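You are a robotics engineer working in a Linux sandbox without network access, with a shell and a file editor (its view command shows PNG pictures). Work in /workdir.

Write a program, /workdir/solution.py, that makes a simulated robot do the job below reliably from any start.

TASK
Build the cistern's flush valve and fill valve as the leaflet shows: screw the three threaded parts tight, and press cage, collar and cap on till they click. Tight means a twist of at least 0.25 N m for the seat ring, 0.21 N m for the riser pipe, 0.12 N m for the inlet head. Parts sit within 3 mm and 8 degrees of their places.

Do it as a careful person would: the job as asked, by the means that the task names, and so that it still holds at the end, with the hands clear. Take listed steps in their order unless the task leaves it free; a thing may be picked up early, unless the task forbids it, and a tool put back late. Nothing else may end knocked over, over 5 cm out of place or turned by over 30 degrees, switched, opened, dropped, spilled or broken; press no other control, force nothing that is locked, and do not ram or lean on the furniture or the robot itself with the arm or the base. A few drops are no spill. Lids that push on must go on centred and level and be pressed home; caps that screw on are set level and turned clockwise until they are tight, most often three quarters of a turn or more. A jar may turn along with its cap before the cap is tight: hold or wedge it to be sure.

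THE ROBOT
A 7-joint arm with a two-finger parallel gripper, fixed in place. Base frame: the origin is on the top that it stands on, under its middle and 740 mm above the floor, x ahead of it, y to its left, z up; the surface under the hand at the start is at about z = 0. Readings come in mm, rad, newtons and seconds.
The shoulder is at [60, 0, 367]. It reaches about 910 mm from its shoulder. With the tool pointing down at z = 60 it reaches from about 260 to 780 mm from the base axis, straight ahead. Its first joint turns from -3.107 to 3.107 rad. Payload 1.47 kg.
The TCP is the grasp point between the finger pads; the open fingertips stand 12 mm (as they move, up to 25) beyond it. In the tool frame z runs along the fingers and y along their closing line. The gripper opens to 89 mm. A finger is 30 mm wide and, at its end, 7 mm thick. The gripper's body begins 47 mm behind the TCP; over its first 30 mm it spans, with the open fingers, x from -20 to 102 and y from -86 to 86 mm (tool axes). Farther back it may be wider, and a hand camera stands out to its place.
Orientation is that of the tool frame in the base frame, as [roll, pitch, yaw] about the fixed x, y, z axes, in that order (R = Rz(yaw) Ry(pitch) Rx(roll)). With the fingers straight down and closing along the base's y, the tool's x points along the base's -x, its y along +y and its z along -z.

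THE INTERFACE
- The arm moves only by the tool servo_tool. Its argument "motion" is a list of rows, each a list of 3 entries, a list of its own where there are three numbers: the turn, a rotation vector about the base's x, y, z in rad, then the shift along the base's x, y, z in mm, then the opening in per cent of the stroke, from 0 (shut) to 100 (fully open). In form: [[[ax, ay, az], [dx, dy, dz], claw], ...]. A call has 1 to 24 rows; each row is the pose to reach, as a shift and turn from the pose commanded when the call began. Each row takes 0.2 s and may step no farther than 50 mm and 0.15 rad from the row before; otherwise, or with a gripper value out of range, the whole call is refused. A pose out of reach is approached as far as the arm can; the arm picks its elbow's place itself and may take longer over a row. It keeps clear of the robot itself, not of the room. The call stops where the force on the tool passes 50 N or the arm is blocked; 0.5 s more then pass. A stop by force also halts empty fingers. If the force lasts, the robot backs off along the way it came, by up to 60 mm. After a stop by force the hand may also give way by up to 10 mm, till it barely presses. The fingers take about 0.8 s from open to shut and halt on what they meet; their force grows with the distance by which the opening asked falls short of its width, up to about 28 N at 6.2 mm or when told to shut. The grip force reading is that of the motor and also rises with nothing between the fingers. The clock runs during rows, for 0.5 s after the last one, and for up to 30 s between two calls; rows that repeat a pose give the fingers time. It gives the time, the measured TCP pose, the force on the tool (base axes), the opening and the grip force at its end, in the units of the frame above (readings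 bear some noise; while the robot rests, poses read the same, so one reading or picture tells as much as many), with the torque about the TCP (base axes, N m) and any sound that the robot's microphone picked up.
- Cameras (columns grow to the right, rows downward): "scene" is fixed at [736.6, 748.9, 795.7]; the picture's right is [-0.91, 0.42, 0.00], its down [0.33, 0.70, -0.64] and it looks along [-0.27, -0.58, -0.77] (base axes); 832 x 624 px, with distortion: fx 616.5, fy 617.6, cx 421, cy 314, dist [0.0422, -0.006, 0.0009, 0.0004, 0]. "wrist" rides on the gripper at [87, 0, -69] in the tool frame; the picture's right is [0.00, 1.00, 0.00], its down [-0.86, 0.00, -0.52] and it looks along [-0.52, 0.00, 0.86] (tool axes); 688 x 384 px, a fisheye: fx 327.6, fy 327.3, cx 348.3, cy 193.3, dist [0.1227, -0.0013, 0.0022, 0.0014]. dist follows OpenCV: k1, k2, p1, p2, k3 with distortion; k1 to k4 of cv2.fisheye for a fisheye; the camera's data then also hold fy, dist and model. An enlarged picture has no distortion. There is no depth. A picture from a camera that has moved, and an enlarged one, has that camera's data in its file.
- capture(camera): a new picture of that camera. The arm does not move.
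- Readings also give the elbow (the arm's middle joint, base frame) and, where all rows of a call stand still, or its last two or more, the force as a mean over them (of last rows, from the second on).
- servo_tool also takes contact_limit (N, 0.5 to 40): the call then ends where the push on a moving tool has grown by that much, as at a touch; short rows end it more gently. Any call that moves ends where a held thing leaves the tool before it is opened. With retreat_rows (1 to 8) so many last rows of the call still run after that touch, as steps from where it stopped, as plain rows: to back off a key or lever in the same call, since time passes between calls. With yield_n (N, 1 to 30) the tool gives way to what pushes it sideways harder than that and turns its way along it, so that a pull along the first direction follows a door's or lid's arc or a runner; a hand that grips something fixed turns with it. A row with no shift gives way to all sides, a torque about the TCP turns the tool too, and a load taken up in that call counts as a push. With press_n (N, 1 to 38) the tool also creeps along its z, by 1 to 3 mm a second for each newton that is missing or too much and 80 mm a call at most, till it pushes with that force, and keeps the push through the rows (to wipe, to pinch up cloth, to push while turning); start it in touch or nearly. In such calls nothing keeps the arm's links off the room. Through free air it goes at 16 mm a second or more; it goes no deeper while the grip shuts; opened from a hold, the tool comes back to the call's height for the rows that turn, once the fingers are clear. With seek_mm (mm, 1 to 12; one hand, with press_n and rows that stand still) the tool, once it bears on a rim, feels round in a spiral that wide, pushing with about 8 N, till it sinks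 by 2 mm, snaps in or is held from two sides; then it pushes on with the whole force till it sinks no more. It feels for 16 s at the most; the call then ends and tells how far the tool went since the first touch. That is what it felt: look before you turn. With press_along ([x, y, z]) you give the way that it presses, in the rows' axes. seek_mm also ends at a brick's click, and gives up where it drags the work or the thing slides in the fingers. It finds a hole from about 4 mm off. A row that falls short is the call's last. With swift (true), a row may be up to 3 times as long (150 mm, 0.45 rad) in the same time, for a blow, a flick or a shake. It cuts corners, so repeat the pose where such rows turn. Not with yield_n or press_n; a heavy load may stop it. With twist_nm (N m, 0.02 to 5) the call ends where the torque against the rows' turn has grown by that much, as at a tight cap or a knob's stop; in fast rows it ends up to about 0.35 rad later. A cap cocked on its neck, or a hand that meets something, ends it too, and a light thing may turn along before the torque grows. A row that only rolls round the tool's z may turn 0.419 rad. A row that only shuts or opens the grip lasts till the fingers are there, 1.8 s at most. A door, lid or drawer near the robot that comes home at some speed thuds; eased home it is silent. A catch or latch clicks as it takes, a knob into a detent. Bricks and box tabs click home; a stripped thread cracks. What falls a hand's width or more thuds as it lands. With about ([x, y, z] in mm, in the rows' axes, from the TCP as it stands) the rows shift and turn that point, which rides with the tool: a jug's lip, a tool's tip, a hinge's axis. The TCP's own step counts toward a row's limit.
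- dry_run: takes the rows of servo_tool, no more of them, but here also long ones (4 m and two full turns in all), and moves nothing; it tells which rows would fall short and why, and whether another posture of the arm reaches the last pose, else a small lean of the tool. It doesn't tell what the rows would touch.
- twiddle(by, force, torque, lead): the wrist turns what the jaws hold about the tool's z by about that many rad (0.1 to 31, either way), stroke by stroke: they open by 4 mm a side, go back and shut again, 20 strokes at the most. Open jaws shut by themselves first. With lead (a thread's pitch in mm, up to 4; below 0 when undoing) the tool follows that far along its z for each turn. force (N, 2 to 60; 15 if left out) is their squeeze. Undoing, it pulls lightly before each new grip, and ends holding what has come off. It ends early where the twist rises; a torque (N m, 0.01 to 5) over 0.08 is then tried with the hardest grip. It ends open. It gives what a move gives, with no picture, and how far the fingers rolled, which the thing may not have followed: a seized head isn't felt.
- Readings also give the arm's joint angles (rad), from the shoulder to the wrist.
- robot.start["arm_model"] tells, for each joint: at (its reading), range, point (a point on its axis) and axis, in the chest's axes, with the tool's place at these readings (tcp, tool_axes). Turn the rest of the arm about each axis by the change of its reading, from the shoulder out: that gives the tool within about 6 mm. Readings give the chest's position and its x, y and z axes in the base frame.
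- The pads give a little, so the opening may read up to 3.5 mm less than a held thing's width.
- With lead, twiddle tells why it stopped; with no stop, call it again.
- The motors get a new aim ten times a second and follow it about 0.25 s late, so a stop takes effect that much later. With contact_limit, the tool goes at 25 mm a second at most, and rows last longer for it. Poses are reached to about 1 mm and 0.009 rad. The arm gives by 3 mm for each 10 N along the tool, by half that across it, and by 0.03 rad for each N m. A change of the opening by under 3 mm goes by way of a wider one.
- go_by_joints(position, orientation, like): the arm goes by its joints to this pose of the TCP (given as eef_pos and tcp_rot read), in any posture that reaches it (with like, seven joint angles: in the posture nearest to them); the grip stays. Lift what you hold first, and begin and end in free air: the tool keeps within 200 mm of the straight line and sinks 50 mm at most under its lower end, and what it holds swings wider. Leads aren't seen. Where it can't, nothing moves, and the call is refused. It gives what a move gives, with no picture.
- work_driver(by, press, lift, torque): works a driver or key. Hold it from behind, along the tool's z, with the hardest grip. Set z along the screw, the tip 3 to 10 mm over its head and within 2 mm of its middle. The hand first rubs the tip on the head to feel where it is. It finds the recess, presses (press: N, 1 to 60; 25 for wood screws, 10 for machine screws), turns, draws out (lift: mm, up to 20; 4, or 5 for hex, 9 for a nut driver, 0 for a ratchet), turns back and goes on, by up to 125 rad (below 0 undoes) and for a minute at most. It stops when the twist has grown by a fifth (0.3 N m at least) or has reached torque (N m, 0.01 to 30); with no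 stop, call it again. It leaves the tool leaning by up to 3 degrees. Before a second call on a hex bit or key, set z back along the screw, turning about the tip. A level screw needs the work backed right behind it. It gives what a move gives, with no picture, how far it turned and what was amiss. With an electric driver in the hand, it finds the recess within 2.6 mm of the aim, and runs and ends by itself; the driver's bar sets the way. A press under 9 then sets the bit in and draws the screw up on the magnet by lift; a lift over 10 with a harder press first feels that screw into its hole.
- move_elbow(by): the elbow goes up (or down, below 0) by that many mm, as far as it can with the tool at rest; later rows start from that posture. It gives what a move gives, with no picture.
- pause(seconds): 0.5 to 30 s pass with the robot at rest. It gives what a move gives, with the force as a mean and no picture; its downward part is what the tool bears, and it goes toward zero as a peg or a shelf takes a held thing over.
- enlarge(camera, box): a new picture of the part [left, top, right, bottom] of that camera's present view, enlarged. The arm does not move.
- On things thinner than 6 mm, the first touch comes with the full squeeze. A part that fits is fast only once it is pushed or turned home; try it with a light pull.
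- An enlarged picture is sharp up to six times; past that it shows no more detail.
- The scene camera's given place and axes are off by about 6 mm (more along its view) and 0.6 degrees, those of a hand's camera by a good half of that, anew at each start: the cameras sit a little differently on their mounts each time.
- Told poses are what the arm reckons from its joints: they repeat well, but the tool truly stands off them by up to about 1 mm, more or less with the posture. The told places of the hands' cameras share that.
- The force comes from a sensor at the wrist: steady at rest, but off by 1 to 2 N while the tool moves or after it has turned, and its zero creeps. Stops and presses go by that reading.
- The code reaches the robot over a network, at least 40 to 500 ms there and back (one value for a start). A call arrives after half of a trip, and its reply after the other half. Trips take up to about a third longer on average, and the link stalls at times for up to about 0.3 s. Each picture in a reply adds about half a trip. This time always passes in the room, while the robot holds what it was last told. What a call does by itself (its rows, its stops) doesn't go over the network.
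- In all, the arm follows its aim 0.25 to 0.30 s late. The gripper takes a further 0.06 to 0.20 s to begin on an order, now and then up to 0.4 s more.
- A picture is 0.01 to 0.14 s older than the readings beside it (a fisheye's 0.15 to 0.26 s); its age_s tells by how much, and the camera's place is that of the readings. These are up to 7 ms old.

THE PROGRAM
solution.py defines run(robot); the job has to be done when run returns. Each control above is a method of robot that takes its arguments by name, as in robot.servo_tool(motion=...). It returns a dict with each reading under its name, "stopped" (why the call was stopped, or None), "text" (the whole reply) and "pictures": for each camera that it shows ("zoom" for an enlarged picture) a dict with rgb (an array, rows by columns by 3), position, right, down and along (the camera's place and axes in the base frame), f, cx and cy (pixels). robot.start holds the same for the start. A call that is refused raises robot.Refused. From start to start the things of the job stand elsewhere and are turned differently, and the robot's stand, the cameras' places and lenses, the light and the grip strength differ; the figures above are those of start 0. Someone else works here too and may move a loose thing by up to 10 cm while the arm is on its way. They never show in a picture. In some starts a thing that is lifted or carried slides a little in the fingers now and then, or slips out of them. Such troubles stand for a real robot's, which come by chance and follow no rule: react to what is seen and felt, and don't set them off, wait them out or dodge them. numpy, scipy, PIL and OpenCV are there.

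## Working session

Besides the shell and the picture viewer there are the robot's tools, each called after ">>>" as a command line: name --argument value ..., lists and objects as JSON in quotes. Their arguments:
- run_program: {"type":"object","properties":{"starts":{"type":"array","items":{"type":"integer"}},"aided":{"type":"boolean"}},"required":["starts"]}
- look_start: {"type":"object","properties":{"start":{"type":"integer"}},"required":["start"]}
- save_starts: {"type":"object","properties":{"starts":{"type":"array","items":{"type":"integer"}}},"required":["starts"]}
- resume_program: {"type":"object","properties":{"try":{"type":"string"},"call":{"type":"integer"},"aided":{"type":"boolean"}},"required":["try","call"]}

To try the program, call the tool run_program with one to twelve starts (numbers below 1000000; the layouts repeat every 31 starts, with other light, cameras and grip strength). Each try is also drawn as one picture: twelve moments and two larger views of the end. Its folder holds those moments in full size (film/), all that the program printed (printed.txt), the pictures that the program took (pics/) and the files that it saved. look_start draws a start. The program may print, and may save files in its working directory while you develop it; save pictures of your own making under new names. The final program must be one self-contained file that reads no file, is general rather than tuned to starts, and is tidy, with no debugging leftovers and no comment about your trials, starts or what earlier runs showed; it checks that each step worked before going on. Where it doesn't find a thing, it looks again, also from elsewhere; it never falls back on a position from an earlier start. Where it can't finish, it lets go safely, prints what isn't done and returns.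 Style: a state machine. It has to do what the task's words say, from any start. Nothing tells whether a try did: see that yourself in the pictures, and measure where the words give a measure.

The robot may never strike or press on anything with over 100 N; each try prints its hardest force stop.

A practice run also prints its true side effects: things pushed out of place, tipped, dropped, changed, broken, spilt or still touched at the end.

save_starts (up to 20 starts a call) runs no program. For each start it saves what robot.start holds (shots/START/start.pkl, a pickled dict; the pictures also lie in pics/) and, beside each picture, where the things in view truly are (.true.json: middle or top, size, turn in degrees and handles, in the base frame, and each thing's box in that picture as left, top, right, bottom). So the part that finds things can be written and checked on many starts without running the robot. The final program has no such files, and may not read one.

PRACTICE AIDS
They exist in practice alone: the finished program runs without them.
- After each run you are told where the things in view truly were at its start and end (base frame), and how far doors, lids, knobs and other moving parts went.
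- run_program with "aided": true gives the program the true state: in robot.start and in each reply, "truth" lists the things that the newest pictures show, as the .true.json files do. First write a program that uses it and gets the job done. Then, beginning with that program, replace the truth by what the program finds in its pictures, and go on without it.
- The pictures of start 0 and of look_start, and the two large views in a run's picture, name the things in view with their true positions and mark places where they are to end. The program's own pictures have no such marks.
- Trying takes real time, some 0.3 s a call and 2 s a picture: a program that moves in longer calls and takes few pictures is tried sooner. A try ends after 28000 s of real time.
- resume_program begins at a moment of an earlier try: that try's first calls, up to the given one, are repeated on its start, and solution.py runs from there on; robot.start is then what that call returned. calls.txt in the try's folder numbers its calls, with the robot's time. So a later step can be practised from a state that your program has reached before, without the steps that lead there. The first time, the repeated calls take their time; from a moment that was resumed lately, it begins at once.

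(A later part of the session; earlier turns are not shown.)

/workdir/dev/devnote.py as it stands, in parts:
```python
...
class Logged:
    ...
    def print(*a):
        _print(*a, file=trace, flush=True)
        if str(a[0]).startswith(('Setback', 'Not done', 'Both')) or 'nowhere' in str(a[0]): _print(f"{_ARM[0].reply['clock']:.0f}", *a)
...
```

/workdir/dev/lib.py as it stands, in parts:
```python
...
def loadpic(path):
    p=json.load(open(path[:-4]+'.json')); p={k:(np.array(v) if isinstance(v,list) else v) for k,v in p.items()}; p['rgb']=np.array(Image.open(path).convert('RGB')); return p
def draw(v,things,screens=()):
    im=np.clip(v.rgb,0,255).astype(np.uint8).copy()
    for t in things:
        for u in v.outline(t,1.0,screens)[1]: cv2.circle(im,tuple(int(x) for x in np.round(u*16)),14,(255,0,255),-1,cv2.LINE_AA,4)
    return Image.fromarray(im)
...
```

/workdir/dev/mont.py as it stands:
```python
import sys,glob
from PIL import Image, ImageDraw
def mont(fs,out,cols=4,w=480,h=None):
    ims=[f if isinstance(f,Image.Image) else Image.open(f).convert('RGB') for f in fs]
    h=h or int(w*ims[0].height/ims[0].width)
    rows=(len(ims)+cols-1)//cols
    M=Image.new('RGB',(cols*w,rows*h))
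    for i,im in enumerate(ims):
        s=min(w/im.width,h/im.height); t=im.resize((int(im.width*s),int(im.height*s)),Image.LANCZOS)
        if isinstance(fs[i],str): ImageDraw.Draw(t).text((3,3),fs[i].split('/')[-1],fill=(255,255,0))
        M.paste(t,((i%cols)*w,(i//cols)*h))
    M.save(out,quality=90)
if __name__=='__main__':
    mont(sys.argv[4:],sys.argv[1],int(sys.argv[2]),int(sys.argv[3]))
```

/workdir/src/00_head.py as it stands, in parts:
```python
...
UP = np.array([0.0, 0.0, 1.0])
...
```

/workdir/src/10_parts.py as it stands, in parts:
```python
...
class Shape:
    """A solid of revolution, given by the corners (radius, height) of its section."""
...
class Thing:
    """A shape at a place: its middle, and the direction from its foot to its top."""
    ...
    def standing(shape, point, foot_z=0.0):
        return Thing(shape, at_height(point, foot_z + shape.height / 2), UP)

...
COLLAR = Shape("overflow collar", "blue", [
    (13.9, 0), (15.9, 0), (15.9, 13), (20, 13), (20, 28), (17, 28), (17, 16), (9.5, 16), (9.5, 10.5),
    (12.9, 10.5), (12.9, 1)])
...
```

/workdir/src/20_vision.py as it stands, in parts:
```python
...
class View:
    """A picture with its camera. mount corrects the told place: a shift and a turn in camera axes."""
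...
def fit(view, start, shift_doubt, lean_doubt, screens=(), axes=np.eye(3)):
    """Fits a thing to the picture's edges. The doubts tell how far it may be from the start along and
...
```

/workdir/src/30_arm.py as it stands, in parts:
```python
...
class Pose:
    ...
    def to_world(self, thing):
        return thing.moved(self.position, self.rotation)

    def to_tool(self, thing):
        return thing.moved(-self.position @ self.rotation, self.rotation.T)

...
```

```bash
cd /workdir/runs/020_start0 && ls | head -20 && grep -n "mount wrist\|mount scene\|in hand\| guide \|lowered\|mounted\|pressed\|Setback" trace.txt | cut -c1-200; grep -c crack log.txt
```

```text
calls.txt
film
film.png
log.txt
n001.jpg
n002.jpg
n003.jpg
n004.jpg
n005.jpg
n006.jpg
n007.jpg
n008.jpg
n009.jpg
n010.jpg
n011.jpg
n012.jpg
n013.jpg
n014.jpg
n015.jpg
n016.jpg
10:  10.0 mount wrist [-0.015 -0.310 0.454] [-0.525 -0.056 -0.033] ([553.96 157.13 30], [471.96 75.62 30]) 0.50 
14:  26.1 mount wrist [0.08 0.67 2.7] [1.08 0.32 0.18] ([555.17 158.87 30], [473.25 77.46 30]) 0.71 
17:  31.5 mount wrist [-1.55 2.31 3.5] [-2.84 -5.09 -1.08] ([554.42 159.37 30], [472.85 77.99 30]) 1.02 
18:  36.2 mount scene [-0.85 -2.28 3.98] [-5.99 4.77 2.74] ([554.42 159.37 30], [472.85 77.99 30]) 0.60 
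33:  38.3 identify scene guide cage 0.84 ((guide cage, 0.71)) [628.49 4.67 46.5] [0.000 0.000 1.000]  <n019>
39:  54.8 mount wrist [-1.68 2.16 3.24] [-2.13 -5.13 -2.77] ([554.46 159.38 30], [472.89 78.08 30]) 1.09 
42:  61.2 mount wrist [-1.38 2.02 3.71] [-1.9 -4.23 -2.38] ([554.58 159.4 30], [473.02 78.18 30]) 1.44 
59:  78.3 in hand [8.59 -0.69 22.37] [-0.014 0.004 -1.000] moved [0.45 -0.69 -1.33] 0.84  <n029>
60:  82.7 in hand [8.51 -0.96 22.47] [0.000 0.008 -1.000] moved [-0.084 -0.275 0.096] 0.84  <n030>
86: 111.6 in hand [6.76 -0.41 11.15] [-0.199 -0.002 -0.980] moved [-0.292 -0.405 -0.894] 0.77  <n035>
87: 121.6 in hand [7.64 -0.96 11.08] [-0.200 -0.001 -0.980] moved [0.878 -0.554 -0.064] 0.72  <n036>
108: 145.9 in hand [9.04 -0.74 22.63] [-0.178 0.005 -0.984] moved [-0.151 -0.739 -0.812] 0.86  <n038>
109: 150.9 in hand [9.31 -0.71 22.46] [-0.180 0.008 -0.984] moved [0.269 0.029 -0.174] 0.87  <n039>
120: 171.1 in hand [-7.22 -0.91 10.65] [0.337 0.002 -0.942] moved [0.322 -0.906 -0.977] 0.83  <n041>
121: 175.6 in hand [-8.12 -0.99 9.33] [0.313 0.002 -0.950] moved [-0.9 -0.08 -1.32] 0.80  <n042>
138: 201.2 in hand [-0.64 -0.55 16.95] [-0.009 0.002 -1.000] moved [-0.82 -0.55 -1.25] 0.68  <n044>
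139: 201.2 guide [-0.001 -0.151 0.092] [0.003 0.000 1.000] 0.84  <n045>
141: 211.3 lowered [0.03 0.25 1.35] None (0.00, 0.20, 0.10) {'snap': 0, 'pop': 0} 
143: 215.0 mounted [0.092 -0.056 0.356] [-0.017 0.000 1.000] 0.81 0.67  <n046>
165: 238.9 in hand [0.85 -0.86 20.56] [-0.009 -0.001 -1.000] moved [0.04 -0.86 -1.74] 0.88  <n049>
166: 238.9 guide [0.141 0.038 0.251] [-0.002 0.002 1.000] 0.96  <n050>
168: 246.8 lowered [-0.63 -0.04 1.04] None (0.00, 0.20, -0.20) {'snap': 0, 'pop': 0} 
170: 250.5 mounted [0.283 -0.292 0.802] [-0.023 0.003 1.000] 0.90 0.76  <n051>
185: 267.0 in hand [0.54 -0.7 10.18] [0.001 0.003 -1.000] moved [0.400 -0.698 -0.718] 0.74  <n053>
186: 267.0 guide [-0.120 -0.158 0.280] [-0.001 0.001 1.000] 0.75  <n054>
188: 277.0 lowered [-0.35 -0.01 6.92] stopped in row 14: the force on the tool changed by as much as was asked; the commanded pose now lies on the row's line, as far along as the tool got (0.10, 0.20,
201: 335.7 mounted [0.173 0.149 0.931] [-0.002 -0.001 1.000] 0.79 0.76  <n055>
214: 355.2 in hand [0.33 -0.57 55.42] [-0.005 -0.003 -1.000] moved [1.32 -0.57 -0.38] 0.57  <n057>
215: 355.2 guide [0.128 -0.267 0.313] [-0.000 -0.003 1.000] 0.78  <n058>
217: 363.2 lowered [-0.47 -0.47 5.88] stopped in row 14: the force on the tool changed by as much as was asked; the commanded pose now lies on the row's line, as far along as the tool got (-0.10, -0.1
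230: 422.2 mounted [0.168 -0.247 0.130] [-0.003 0.000 1.000] 0.65 0.64  <n059>
244: 439.2 in hand [-0.35 -0.82 20.91] [-0.007 0.001 -1.000] moved [-0.24 -0.82 -1.49] 0.80  <n061>
245: 439.2 guide [0.07 -0.01 1.28] [-0.002 -0.001 1.000] 0.80  <n062>
247: 443.6 lowered [-0.17 -0.3 10.29] None (0.10, -0.20, -0.30) {'snap': 0, 'pop': 0} 
249: 447.0 mounted [0.15 -0.45 1.04] [-0.002 0.003 1.000] 0.89 0.88  <n063>
261: 464.6 in hand [0.23 -0.81 17.64] [-0.001 -0.005 -1.000] moved [0.126 -0.812 -0.761] 0.94  <n065>
262: 464.6 guide [-0.052 -0.288 0.452] [0.000 0.001 1.000] 0.71  <n066>
264: 476.7 lowered [0.726 0.110 0.665] stopped in row 12: the force on the tool changed by as much as was asked; the commanded pose now lies on the row's line, as far along as the tool got (-0.30, -0.
266: 481.2 mounted [0.614 -0.136 0.211] [0.000 0.001 1.000] 0.92 0.72  <n067>
279: 502.5 in hand [0.39 -1.23 62.92] [-0.002 0.002 -1.000] moved [-0.02 -1.23 -0.78] 0.72  <n070>
280: 502.5 guide [-0.244 -0.537 0.392] [0.004 0.002 1.000] 0.86  <n071>
282: 512.1 lowered [0.054 0.147 0.574] None (-0.30, -0.10, 1.70) {'snap': 0, 'pop': 0} 
284: 516.0 mounted [0.367 -0.821 0.779] [-0.000 0.001 1.000] 0.79 0.63  <n072>
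297: 532.8 in hand [-0.3 -0.61 28.89] [0.002 -0.001 -1.000] moved [0.2 -0.61 -1.01] 0.84  <n074>
298: 532.8 guide [-0.150 -0.197 -0.098] [-0.010 -0.001 1.000] 0.86  <n075>
300: 540.3 lowered [-0.05 0.21 1.91] None (0.00, -0.10, -0.50) {'snap': 0, 'pop': 0} 
302: 544.0 mounted [0.015 0.080 0.659] [0.004 0.001 1.000] 0.93 0.82  <n076>
314: 561.0 in hand [-0.55 -1.03 23.34] [0.003 -0.001 -1.000] moved [-0.42 -1.03 -0.65] 0.93  <n078>
315: 561.0 guide [0.065 -0.444 0.627] [-0.001 0.001 1.000] 0.83  <n079>
317: 572.3 lowered [-0.26 0.57 18.75] None (0.20, -0.10, -0.20) {'snap': 0, 'pop': 0} 
319: 577.3 mounted [0.055 -0.586 0.187] [0.001 0.000 1.000] 0.89 0.63  <n080>
331: 594.7 in hand [0.81 -0.76 10.79] [0.003 -0.002 -1.000] moved [0.57 -0.76 -1.01] 0.81  <n082>
332: 594.7 guide [0.01 -0.17 1] [0.000 -0.003 1.000] 0.84  <n083>
334: 602.3 lowered [-0.02 0.15 6.91] stopped in row 21: the force on the tool changed by as much as was asked; the commanded pose now lies on the row's line, as far along as the tool got (-1.20, -0.10
347: 660.5 mounted [0.23 0.1 1.07] [0.004 0.001 1.000] 0.83 0.68  <n084>
349: 660.5 ===== DECIDE guide cage inlet head call 478 real 852 cpu 70
350: 660.5 ===== PICK guide cage guide cage call 478 real 852 cpu 70
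352: 665.1 refresh guide cage (0.85, [-0.02 2.18 0]) 
353: 665.1 identify wrist guide cage 0.71 ((guide cage, 0.76)) [628.44 6.15 46.5] [0.000 0.000 1.000]  <n085>
356: 671.9 ===== DECIDE guide cage guide cage call 489 real 862 cpu 71
357: 671.9 ===== MOUNT guide cage guide cage call 489 real 862 cpu 71
358: 676.3 in hand [0.2 -0.94 52.15] [0.001 0.003 -1.000] moved [0.92 -0.94 -1.35] 0.67  <n086>
359: 676.3 guide [0.207 -0.744 0.546] [-0.002 0.001 1.000] 0.84  <n087>
361: 692.9 lowered [-0.46 1.07 2.25] None (0.20, -0.20, 0.50) {'snap': 0, 'pop': 0} 
362: 696.3 ===== CHECK guide cage guide cage call 501 real 890 cpu 73
363: 697.3 mounted [0.32 0.1 2.08] [-0.005 -0.001 1.000] 0.78 0.53  <n088>
364: 697.3 ===== PRESS guide cage guide cage call 503 real 898 cpu 79
365: 711.4 pressed guide cage 4 [0.218 0.104 0.058] eef_pos: [554.8, 159.5, 172.5] | ft_force: [0.0, 0.0, 0.5] | wrist_torque: [-0.01, -0.03, 0.01] | opening: 44.4 | grasp_force: 0.0 | heard: snap | s
366: 713.4 ===== CHECK guide cage guide cage call 507 real 908 cpu 80
367: 714.5 mounted [0.506 0.009 0.477] [-0.005 -0.002 1.000] 0.82 0.64  <n089>
368:The guide cage is in place.
369: 714.5 ===== DECIDE diaphragm guide cage call 509 real 910 cpu 80
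379: 729.3 in hand [-0.69 -0.28 22.26] [0.001 0.004 -1.000] moved [-0.36 -0.28 -1.04] 0.74  <n091>
380: 729.3 guide [0.381 -0.503 0.931] [0.003 0.001 1.000] 0.90  <n092>
382: 736.1 lowered [-0.27 0.3 3.64] None (-0.30, -0.30, 0.10) {'snap': 1, 'pop': 0} 
384: 739.6 mounted [0.594 -0.327 0.438] [0.002 0.003 1.000] 0.82 0.65  <n093>
395: 756.0 in hand [-1.12 -0.93 22.56] [0.007 -0.002 -1.000] moved [-0.782 -0.930 -0.436] 0.76  <n095>
396: 756.0 guide [0.413 -0.534 0.945] [-0.004 -0.001 1.000] 0.88  <n096>
398: 764.1 lowered [0.11 -0.59 8.43] stopped in row 9: the force on the tool changed by as much as was asked; the commanded pose now lies on the row's line, as far along as the tool got (0.20, 0.00, -
399:Setback: the overflow collar did not go on.
403: 772.6 in hand [-2.09 -0.39 22.92] [-0.006 -0.002 -1.000] moved [-0.968 0.536 0.357] 0.67  <n097>
404: 772.6 guide [0.468 -0.707 0.673] [-0.003 0.005 1.000] 0.84  <n098>
406: 779.7 lowered [0.63 0.15 8] stopped in row 9: the force on the tool changed by as much as was asked; the commanded pose now lies on the row's line, as far along as the tool got (0.00, -0.10, 0.10
407:Setback: the overflow collar did not go on.
411: 789.8 in hand [-0.5 -0.77 22.66] [0.006 -0.001 -1.000] moved [1.59 -0.37 -0.27] 0.79  <n099>
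412: 789.8 guide [0.175 -0.605 0.584] [-0.001 -0.005 1.000] 0.84  <n100>
414: 797.1 lowered [0.88 -0.64 8.84] stopped in row 9: the force on the tool changed by as much as was asked; the commanded pose now lies on the row's line, as far along as the tool got (-0.50, 0.10, 
415:Setback: the overflow collar did not go on.
419: 803.9 in hand [-0.5 -0.68 22.75] [0.005 -0.001 -1.000] moved [-0.004 0.089 0.090] 0.81  <n101>
420: 803.9 guide [0.256 -0.645 0.698] [-0.001 -0.006 1.000] 0.86  <n102>
422: 810.1 lowered [1.31 0.21 0.05] None (-0.80, -0.40, 2.10) {'snap': 2, 'pop': 0} 
424: 814.1 mounted [0.557 -0.130 -0.155] [0.000 0.003 1.000] 0.86 0.79  <n103>
435: 833.0 in hand [0.18 -0.63 15.77] [0.005 -0.002 -1.000] moved [0.200 -0.630 -0.630] 0.89  <n105>
436: 833.0 guide [0.25 -0.08 1.07] [0.003 0.000 1.000] 0.87  <n106>
438: 840.4 lowered [0.25 0.06 2.03] stopped in row 19: the force on the tool changed by as much as was asked; the commanded pose now lies on the row's line, as far along as the tool got (-0.30, 0.20, 
440: 844.1 mounted [0.29 -0.34 2.09] [0.003 0.003 1.000] 0.87 0.86  <n107>
442: 848.5 pressed head cap 4 [0.28 -0.28 1.34] eef_pos: [473.3, 77.9, 233.3] | ft_force: [-0.1, 0.0, 0.9] | wrist_torque: [0.0, 0.03, 0.01] | opening: 14.0 | grasp_force: 0.1 | stopped in row 13: the
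444: 850.9 mounted [0.11 -0.4 1.97] [0.004 0.004 1.000] 0.89 0.85  <n108>
446: 855.6 pressed head cap 7 [0.88 -0.08 1.54] eef_pos: [473.9, 78.1, 233.5] | ft_force: [-0.3, 0.4, 1.0] | wrist_torque: [-0.08, 0.04, -0.01] | opening: 14.0 | grasp_force: 0.0 | stopped in row 15: 
448: 857.9 mounted [0.18 -0.34 1.99] [0.004 0.003 1.000] 0.90 0.84  <n109>
450: 863.2 pressed head cap 11 [0.68 -0.18 1.24] eef_pos: [473.7, 78.0, 233.2] | ft_force: [-1.3, -0.3, 1.3] | wrist_torque: [0.01, -0.06, 0.0] | opening: 14.0 | grasp_force: 0.1 | stopped in row 17: 
452: 865.5 mounted [0.4 -0.31 2.02] [0.004 0.003 1.000] 0.88 0.83  <n110>
454: 871.5 pressed head cap 16 [0.076 -0.183 0.236] eef_pos: [473.1, 78.0, 232.2] | ft_force: [-1.0, -0.2, 1.2] | wrist_torque: [0.01, 0.0, 0.0] | opening: 14.0 | grasp_force: 0.0 | heard: snap | stop
456: 873.8 mounted [-0.012 -0.351 0.649] [0.004 0.003 1.000] 0.88 0.83  <n111>
0
```

```bash
cd /workdir && python3 dev/mont.py v/m.jpg 4 420 runs/020_start0/n09[5-9].jpg runs/020_start0/n10[0-2].jpg; ls shots/0 shots/0/pics; python3 -c "
import json
for t in json.load(open('shots/0/pics/000_scene.true.json')): print(t)
" | head -30
```

```text
shots/0:
pics
start.pkl

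shots/0/pics:
000_scene.json
000_scene.png
000_scene.true.json
000_wrist.json
000_wrist.png
000_wrist.true.json
time_s
things
```

View /workdir/v/m.jpg

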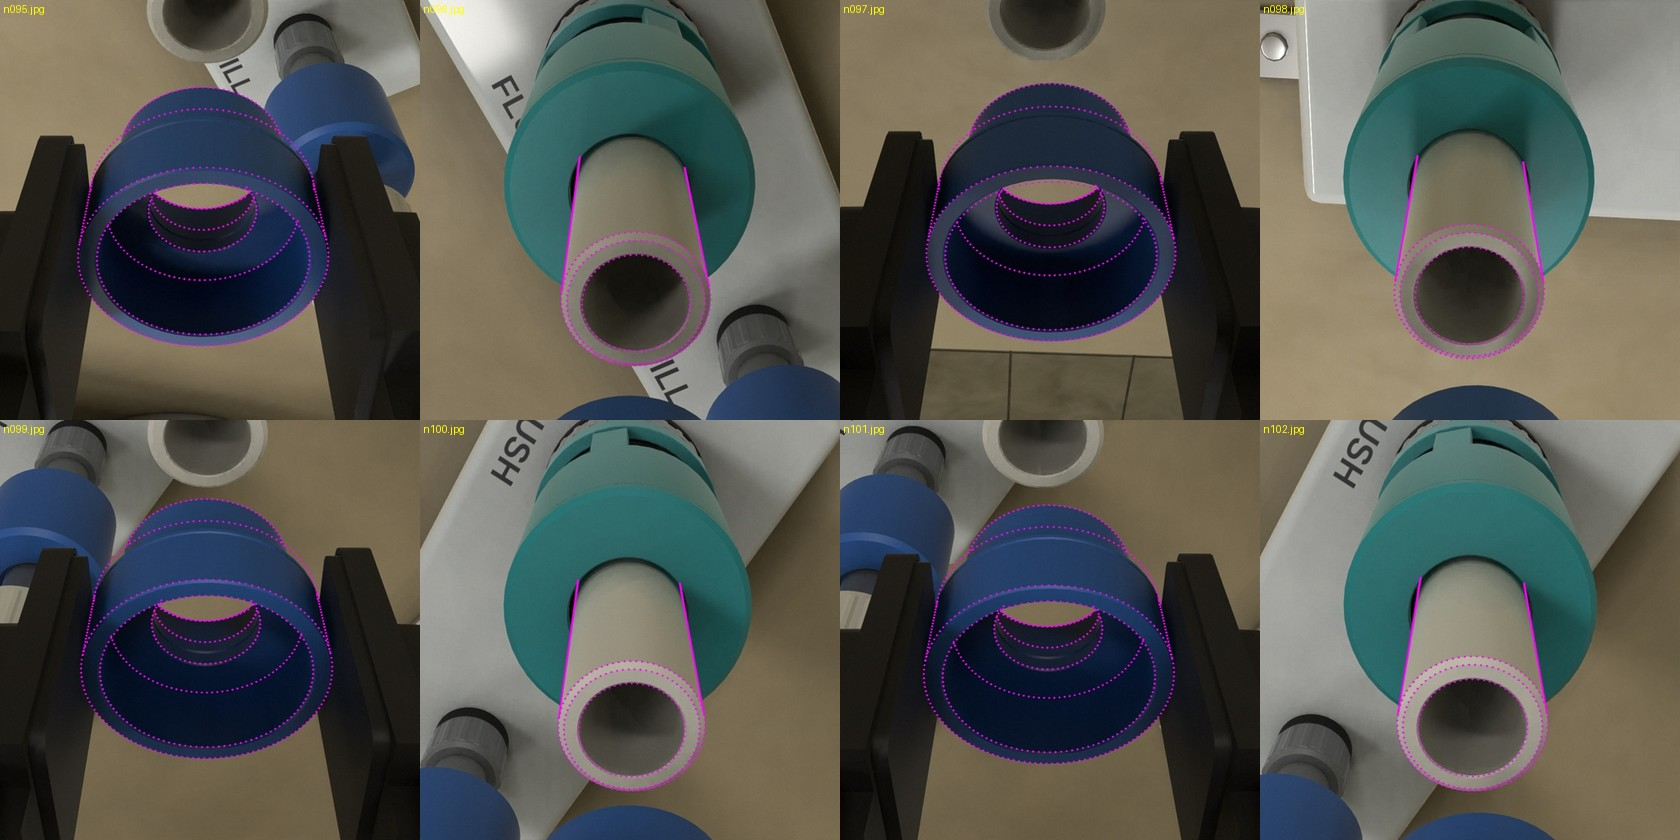

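```bash
cd /workdir && ls dev; ls runs/020_start0/pics | tail -30; grep -n "contact_limit" runs/020_start0/log.txt | tail -16 | cut -c1-420
```

```text
core0.py
devnote.py
e1.py
e2.py
e3.py
e4.py
e5.py
e6.py
e7.py
e8.py
e9.py
ed.py
fix30.npy
lib.py
m1.py
m2.py
m3.py
m4.py
m5.py
maps.pkl
meas.py
mkresume.py
mont.py
src_old1
t1.py
t2.py
t3.py
t4.py
t5.py
t_scan.py
611_zoom.json
611_zoom.png
622_zoom.json
622_zoom.png
623_zoom.json
623_zoom.png
632_zoom.json
632_zoom.png
633_zoom.json
633_zoom.png
640_zoom.json
640_zoom.png
645_wrist.json
645_wrist.png
646_zoom.json
646_zoom.png
656_zoom.json
656_zoom.png
657_zoom.json
657_zoom.png
664_zoom.json
664_zoom.png
669_zoom.json
669_zoom.png
674_zoom.json
674_zoom.png
679_zoom.json
679_zoom.png
685_zoom.json
685_zoom.png
518:518 servo_tool {'contact_limit': 4, 'rows': 5, 'last': '([0.001 -0.000 0.000], [0.07 -0 -18.26], 31.53)'} -> clock: 722.5 | eef_pos: [400.7, 240.5, 31.4] | tcp_rot: [3.14, 0.002, 0.614] | ft_force: [-0.4, -0.4, 0.1] | wrist_torque: [0.06, -0.06, 0.0] | opening: 27.6 | grasp_force: 0.0 | joint angles: [0.442, 0.525, 0.127, 2.395, -0.286, 0.237, 0.216] | elbow: [231.0, 88.1, 594.0] | joints allow a turn about the t
528:528 servo_tool {'contact_limit': 4, 'rows': 10, 'last': '([-0.000 0.000 0.000], [-0.03 -0.01 -9.96], 0.00)'} -> clock: 736.1 | eef_pos: [473.8, 77.9, 219.9] | tcp_rot: [3.138, -0.002, 0.185] | ft_force: [-0.3, -0.3, 0.1] | wrist_torque: [0.05, -0.04, 0.0] | opening: 12.0 | grasp_force: 28.3 | joint angles: [0.093, -0.003, 0.096, 2.381, -0.003, 0.763, 0.005] | elbow: [111.0, 10.1, 659.9] | joints allow a turn abou
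541:541 servo_tool {'contact_limit': 4, 'rows': 6, 'last': '([-0.001 0.000 -0.001], [-0.03 -0.03 -21.64], 63.06)'} -> clock: 748.6 | eef_pos: [492.7, 402.2, 37.2] | tcp_rot: [-3.14, 0.0, 0.747] | ft_force: [0.0, -0.1, 0.4] | wrist_torque: [0.03, 0.0, 0.0] | opening: 55.6 | grasp_force: 0.2 | joint angles: [0.545, 0.871, 0.229, 1.672, -0.297, 0.63, 0.187] | elbow: [274.1, 143.1, 517.1] | joints allow a turn about the 
551:551 servo_tool {'contact_limit': 4, 'rows': 15, 'last': '([0.000 0.000 -0.000], [-0.34 0.49 -15.44], 0.00)'} -> clock: 764.1 | eef_pos: [556.3, 157.7, 238.0] | tcp_rot: [3.142, -0.007, 0.314] | ft_force: [0.2, 0.0, -0.1] | wrist_torque: [0.01, 0.05, 0.0] | opening: 40.0 | grasp_force: 27.4 | joint angles: [0.169, 0.264, 0.148, 1.981, -0.049, 0.894, 0.028] | elbow: [183.9, 29.0, 636.0] | joints allow a turn about 
554:554 servo_tool {'contact_limit': 10, 'rows': 5, 'last': '([0.000 0.000 0.000], [0 0 20], 0.00)'} -> clock: 768.8 | eef_pos: [556.4, 157.7, 270.9] | tcp_rot: [3.142, -0.009, 0.314] | ft_force: [0.0, -0.2, -0.5] | wrist_torque: [0.03, -0.01, 0.01] | opening: 40.0 | grasp_force: 28.1 | joint angles: [0.166, 0.22, 0.152, 1.937, -0.038, 0.977, 0.021] | elbow: [171.9, 27.0, 642.1] | joints allow a turn about the tool's
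562:562 servo_tool {'contact_limit': 4, 'rows': 14, 'last': '([-0.000 -0.001 -0.000], [-0.52 0.75 -15.38], 0.00)'} -> clock: 779.7 | eef_pos: [557.2, 157.0, 237.9] | tcp_rot: [-3.142, 0.01, -0.735] | ft_force: [0.0, -0.1, 0.1] | wrist_torque: [0.02, 0.02, 0.0] | opening: 40.0 | grasp_force: 28.3 | joint angles: [0.25, 0.272, 0.058, 1.963, -0.009, 0.911, 1.045] | elbow: [184.0, 34.9, 635.1] | joints allow a turn about
565:565 servo_tool {'contact_limit': 10, 'rows': 5, 'last': '([0.000 0.000 0.000], [0 0 20], 0.00)'} -> clock: 784.4 | eef_pos: [557.2, 156.3, 272.0] | tcp_rot: [-3.14, 0.009, -0.735] | ft_force: [-0.3, 0.0, -0.1] | wrist_torque: [0.01, -0.05, 0.0] | opening: 40.0 | grasp_force: 27.8 | joint angles: [0.248, 0.225, 0.058, 1.922, -0.005, 0.997, 1.042] | elbow: [172.1, 32.2, 640.9] | joints allow a turn about the tool's
573:573 servo_tool {'contact_limit': 4, 'rows': 15, 'last': '([0.000 -0.000 -0.000], [-1.17 0.6 -15.5], 0.00)'} -> clock: 797.1 | eef_pos: [557.5, 158.3, 238.5] | tcp_rot: [-3.14, -0.007, 1.358] | ft_force: [-0.5, 0.1, 0.8] | wrist_torque: [0.03, 0.04, -0.01] | opening: 40.0 | grasp_force: 28.1 | joint angles: [0.077, 0.276, 0.246, 1.967, -0.077, 0.906, -0.997] | elbow: [187.0, 23.1, 635.0] | joints allow a turn abou
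576:576 servo_tool {'contact_limit': 10, 'rows': 5, 'last': '([0.000 0.000 0.000], [0 0 20], 0.00)'} -> clock: 801.8 | eef_pos: [557.9, 158.0, 271.6] | tcp_rot: [3.142, -0.007, 1.358] | ft_force: [0.4, 0.2, 0.3] | wrist_torque: [-0.03, 0.06, 0.01] | opening: 40.0 | grasp_force: 27.7 | joint angles: [0.072, 0.232, 0.25, 1.925, -0.061, 0.988, -1.007] | elbow: [175.8, 21.1, 641.0] | joints allow a turn about the tool's 
583:583 servo_tool {'contact_limit': 4, 'rows': 14, 'last': '([-0.000 0.000 0.000], [0.63 0.74 -15.43], 0.00)'} -> clock: 810.1 | eef_pos: [555.9, 159.2, 229.8] | tcp_rot: [-3.141, -0.005, 1.358] | ft_force: [-0.8, -0.4, 2.1] | wrist_torque: [-0.02, -0.02, 0.0] | opening: 40.0 | grasp_force: 28.0 | joint angles: [0.08, 0.286, 0.244, 1.983, -0.082, 0.881, -0.99] | elbow: [189.9, 23.2, 634.1] | joints allow a turn abou
596:596 servo_tool {'contact_limit': 4, 'rows': 6, 'last': '([-0.000 0.000 -0.001], [-0.1 0.02 -23.67], 64.19)'} -> clock: 824.5 | eef_pos: [255.6, -283.4, 26.9] | tcp_rot: [-3.14, 0.002, -0.963] | ft_force: [0.1, 0.5, 0.1] | wrist_torque: [-0.07, 0.03, 0.0] | opening: 57.3 | grasp_force: 0.0 | joint angles: [-0.794, 0.44, -0.079, 2.63, 0.44, 0.082, -0.34] | elbow: [177.9, -126.0, 610.1] | joints allow a turn about t
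606:606 servo_tool {'contact_limit': 4, 'rows': 19, 'last': '([0.000 -0.000 -0.001], [0.04 -0.05 -21.44], 0.00)'} -> clock: 840.4 | eef_pos: [473.4, 77.5, 214.3] | tcp_rot: [-3.141, -0.004, 0.19] | ft_force: [-0.3, 0.2, 1.0] | wrist_torque: [-0.05, 0.03, 0.01] | opening: 40.7 | grasp_force: 27.8 | joint angles: [0.073, 0.005, 0.112, 2.389, -0.002, 0.742, -0.005] | elbow: [112.9, 10.0, 659.9] | joints allow a turn abo
612:612 servo_tool {'contact_limit': 4, 'rows': 15, 'last': '([-0.000 0.001 0.001], [-0.01 0.03 -20.04], 15.77)'} -> clock: 848.5 | eef_pos: [473.3, 77.9, 233.3] | tcp_rot: [-3.142, -0.003, 0.181] | ft_force: [-0.1, 0.0, 0.9] | wrist_torque: [0.0, 0.03, 0.01] | opening: 14.0 | grasp_force: 0.1 | joint angles: [0.073, -0.031, 0.113, 2.368, 0.005, 0.801, 0.0] | elbow: [102.0, 8.9, 662.1] | joints allow a turn about the
617:617 servo_tool {'contact_limit': 7, 'rows': 16, 'last': '([-0.001 -0.001 -0.000], [-0.05 -0 -21.02], 15.77)'} -> clock: 855.6 | eef_pos: [473.9, 78.1, 233.5] | tcp_rot: [-3.136, 0.002, 0.19] | ft_force: [-0.3, 0.4, 1.0] | wrist_torque: [-0.08, 0.04, -0.01] | opening: 14.0 | grasp_force: 0.0 | joint angles: [0.073, -0.026, 0.11, 2.361, 0.01, 0.808, -0.014] | elbow: [103.9, 9.1, 661.0] | joints allow a turn about t
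622:622 servo_tool {'contact_limit': 11, 'rows': 18, 'last': '([0.001 -0.000 0.001], [0 0.03 -22.28], 15.77)'} -> clock: 863.2 | eef_pos: [473.7, 78.0, 233.2] | tcp_rot: [3.138, 0.0, 0.185] | ft_force: [-1.3, -0.3, 1.3] | wrist_torque: [0.01, -0.06, 0.0] | opening: 14.0 | grasp_force: 0.1 | joint angles: [0.075, -0.028, 0.113, 2.363, 0.0, 0.806, 0.003] | elbow: [102.9, 8.9, 660.9] | joints allow a turn about the tool
627:627 servo_tool {'contact_limit': 16, 'rows': 20, 'last': '([0.001 0.000 0.000], [0.04 -0.02 -24.17], 15.77)'} -> clock: 871.5 | eef_pos: [473.1, 78.0, 232.2] | tcp_rot: [3.138, 0.0, 0.185] | ft_force: [-1.0, -0.2, 1.2] | wrist_torque: [0.01, 0.0, 0.0] | opening: 14.0 | grasp_force: 0.0 | joint angles: [0.075, -0.028, 0.113, 2.367, 0.0, 0.803, 0.002] | elbow: [104.1, 8.9, 661.1] | joints allow a turn about the too
```

View /workdir/runs/020_start0/n099.jpg

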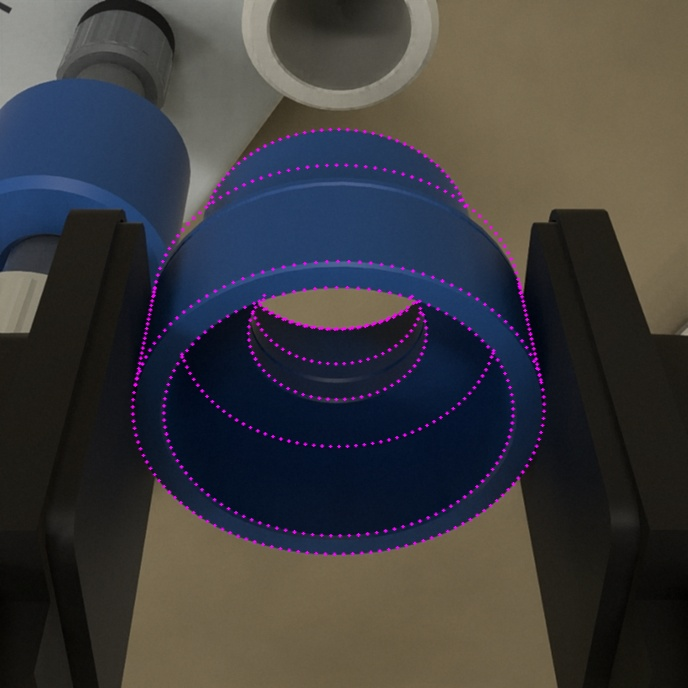

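```bash
cd /workdir && cat dev/lib.py; grep -n "enlarge" runs/020_start0/log.txt | tail -22 | cut -c1-100; ls runs/020_start0/pics | grep zoom.json | tail -22; cat runs/020_start0/pics/611_zoom.json
```

```text
import sys,json,pickle,time,glob,os
os.environ['OPENBLAS_NUM_THREADS']='1'
sys.path.insert(0,'/workdir/dev')
for _f in sorted(glob.glob('/workdir/src/*.py')): exec(compile(open(_f).read(),_f,'exec'))
from mont import mont
from PIL import Image
np.set_printoptions(suppress=True,precision=3,linewidth=170)
def shot(s):
    st=pickle.load(open(f'/workdir/shots/{s}/start.pkl','rb')); T={}
    for c in('scene','wrist'): T.update({t['name']:t for t in json.load(open(f'/workdir/shots/{s}/pics/000_{c}.true.json'))['things']})
    return st,T
def loadpic(path):
    p=json.load(open(path[:-4]+'.json')); p={k:(np.array(v) if isinstance(v,list) else v) for k,v in p.items()}; p['rgb']=np.array(Image.open(path).convert('RGB')); return p
def draw(v,things,screens=()):
    im=np.clip(v.rgb,0,255).astype(np.uint8).copy()
    for t in things:
        for u in v.outline(t,1.0,screens)[1]: cv2.circle(im,tuple(int(x) for x in np.round(u*16)),14,(255,0,255),-1,cv2.LINE_AA,4)
    return Image.fromarray(im)
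def rectify(v,c,z,half,res):
    g=np.arange(-half,half,res); P=np.stack(np.meshgrid(g+c[0],-g+c[1],[z]),-1)[:,:,0]
    return cv2.remap(v.rgb,v.project(P).astype(np.float32),None,cv2.INTER_LINEAR)
def note(*a,**k): pass
515:515 enlarge {'camera': 'wrist', 'box': [287, 131, 415, 265]} -> 
524:524 enlarge {'camera': 'wrist', 'box': [283, 185, 422, 331]} -> 
525:525 enlarge {'camera': 'wrist', 'box': [288, 93, 413, 226]} -> 
532:532 enlarge {'camera': 'wrist', 'box': [286, 142, 411, 268]} -> 
538:538 enlarge {'camera': 'wrist', 'box': [273, 119, 432, 290]} -> 
547:547 enlarge {'camera': 'wrist', 'box': [264, 163, 443, 353]} -> 
548:548 enlarge {'camera': 'wrist', 'box': [288, 56, 413, 214]} -> 
558:558 enlarge {'camera': 'wrist', 'box': [260, 165, 440, 355]} -> 
559:559 enlarge {'camera': 'wrist', 'box': [285, 60, 411, 218]} -> 
569:569 enlarge {'camera': 'wrist', 'box': [263, 167, 441, 356]} -> 
570:570 enlarge {'camera': 'wrist', 'box': [288, 59, 413, 218]} -> 
579:579 enlarge {'camera': 'wrist', 'box': [261, 164, 441, 354]} -> 
580:580 enlarge {'camera': 'wrist', 'box': [284, 58, 410, 215]} -> 
587:587 enlarge {'camera': 'wrist', 'box': [279, 126, 419, 276]} -> 
593:593 enlarge {'camera': 'wrist', 'box': [267, 121, 429, 288]} -> 
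602:602 enlarge {'camera': 'wrist', 'box': [255, 172, 444, 361]} -> 
603:603 enlarge {'camera': 'wrist', 'box': [287, 90, 412, 221]} -> 
610:610 enlarge {'camera': 'wrist', 'box': [275, 128, 418, 276]} -> 
615:615 enlarge {'camera': 'wrist', 'box': [280, 125, 420, 271]} -> 
620:620 enlarge {'camera': 'wrist', 'box': [280, 125, 421, 271]} -> 
625:625 enlarge {'camera': 'wrist', 'box': [278, 126, 419, 272]} -> 
630:630 enlarge {'camera': 'wrist', 'box': [279, 125, 420, 272]} -> 
566_zoom.json
575_zoom.json
576_zoom.json
583_zoom.json
590_zoom.json
599_zoom.json
600_zoom.json
610_zoom.json
611_zoom.json
622_zoom.json
623_zoom.json
632_zoom.json
633_zoom.json
640_zoom.json
646_zoom.json
656_zoom.json
657_zoom.json
664_zoom.json
669_zoom.json
674_zoom.json
679_zoom.json
685_zoom.json
{"position": [603.2, 113.0, 330.4], "right": [-0.672, -0.7406, -0.0034], "down": [-0.6367, 0.5754, 0.5134], "along": [-0.3783, 0.3472, -0.8581], "f": 1371.3, "cx": 345.1, "cy": 583.7, "age_s": 0.204}
```

```bash
cd /workdir && cat > dev/m6.py <<'EOF'
from lib import *
R='/workdir/runs/020_start0/pics/'
mount=np.array([-1.38,2.02,3.71,-1.9e-3,-4.23e-3,-2.38e-3])
def tool(p):
    A=np.array([p['right'],p['down'],p['along']]); T=np.array([[0,1,0],[-0.857,0,-0.515],[-0.515,0,0.857]])
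    Rm=A.T@T; u,_,vt=np.linalg.svd(Rm); Rm=u@vt
    return Pose(p['position']-Rm@[87,0,-69],Rm)
items=[]
for n in (599,610,622,632):
    p=loadpic(R+f'{n}_zoom.png'); v=View(p,mount); P=tool(p)
    items.append((v,P.to_world(Thing(COLLAR,np.array([-0.5,-0.7,22.6]),-UP)),P))
v=View(loadpic(R+'640_zoom.png'),mount); items.append((v,Thing.standing(COLLAR,[555,159.3],193),None))
v=View(loadpic(R+'590_zoom.png'),mount); items.append((v,Thing.standing(COLLAR,[492.4,402],0),None))
def ev(sec,show=False):
    S=Shape('c','blue',sec); qs=[]; ims=[]
    for v,t,P in items:
        f=fit(v,Thing(S,t.middle,t.axis),2.0,0.02); qs.append(f.quality)
        if show: print(f.quality, P.to_tool(f).middle if P else f.foot, P.to_tool(f).axis if P else f.axis); ims.append(draw(v,[f]))
    if show:
        for i,im in enumerate(ims): im.save(f'/workdir/v/c{i}.png')
    return np.mean(qs)
def sec(a=16,b=16,c=10.5,d=9.5,e=15.9,g=17,h=13):
    return [(13.9,0),(e,0),(e,h),(20,a),(20,28),(g,28),(g,b),(d,b),(d,c),(12.9,c),(12.9,1)]
if __name__=='__main__':
    for a in (13,14,15,15.5,16,16.5,17): print('a',a,ev(sec(a=a)))
    for b in (14,15,15.5,16,16.5,17): print('b',b,ev(sec(b=b)))
    for c in (9.5,10,10.5,11): print('c',c,ev(sec(c=c)))
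    for d in (9,9.25,9.5,9.75,10): print('d',d,ev(sec(d=d)))
    for g in (16.75,17,17.25,17.5): print('g',g,ev(sec(g=g)))
    ev(sec(),True)
EOF
cd dev && python3 m6.py && cd .. && python3 dev/mont.py v/m.jpg 3 600 v/c[0-5].png
```

```text
a 13 0.7737346144127825
a 14 0.7476813172779315
a 15 0.838797625137279
a 15.5 0.8513948302988686
a 16 0.8351974810499113
a 16.5 0.8410990892264277
a 17 0.8005211318865341
b 14 0.7597975863074788
b 15 0.7470337512955082
b 15.5 0.7859519599628223
b 16 0.8351974810499113
b 16.5 0.8357431171631559
b 17 0.7702017781155569
c 9.5 0.8073409535939109
c 10 0.8094247172070531
c 10.5 0.8351974810499113
c 11 0.8265571052800557
d 9 0.7377399456763558
d 9.25 0.7837159678545763
d 9.5 0.8351974810499113
d 9.75 0.7862096264860066
d 10 0.7759290127889669
g 16.75 0.776229721285596
g 17 0.8351974810499113
g 17.25 0.7412382855849525
g 17.5 0.7707587535550119
0.8461538461538461 [-0.247 -0.179 24.103] [ 0.003 -0.003 -1.   ]
0.7346938775510204 [-0.59  -0.191 24.326] [-0.009 -0.002 -1.   ]
0.8358974358974359 [-0.197 -0.187 24.084] [ 0.002 -0.002 -1.   ]
0.8487179487179487 [-0.229 -0.194 24.105] [ 0.002 -0.002 -1.   ]
0.8900255754475703 [555.164 159.362 192.937] [0.    0.002 1.   ]
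0.8556962025316456 [492.318 401.973   0.279] [0.002 0.003 1.   ]
```

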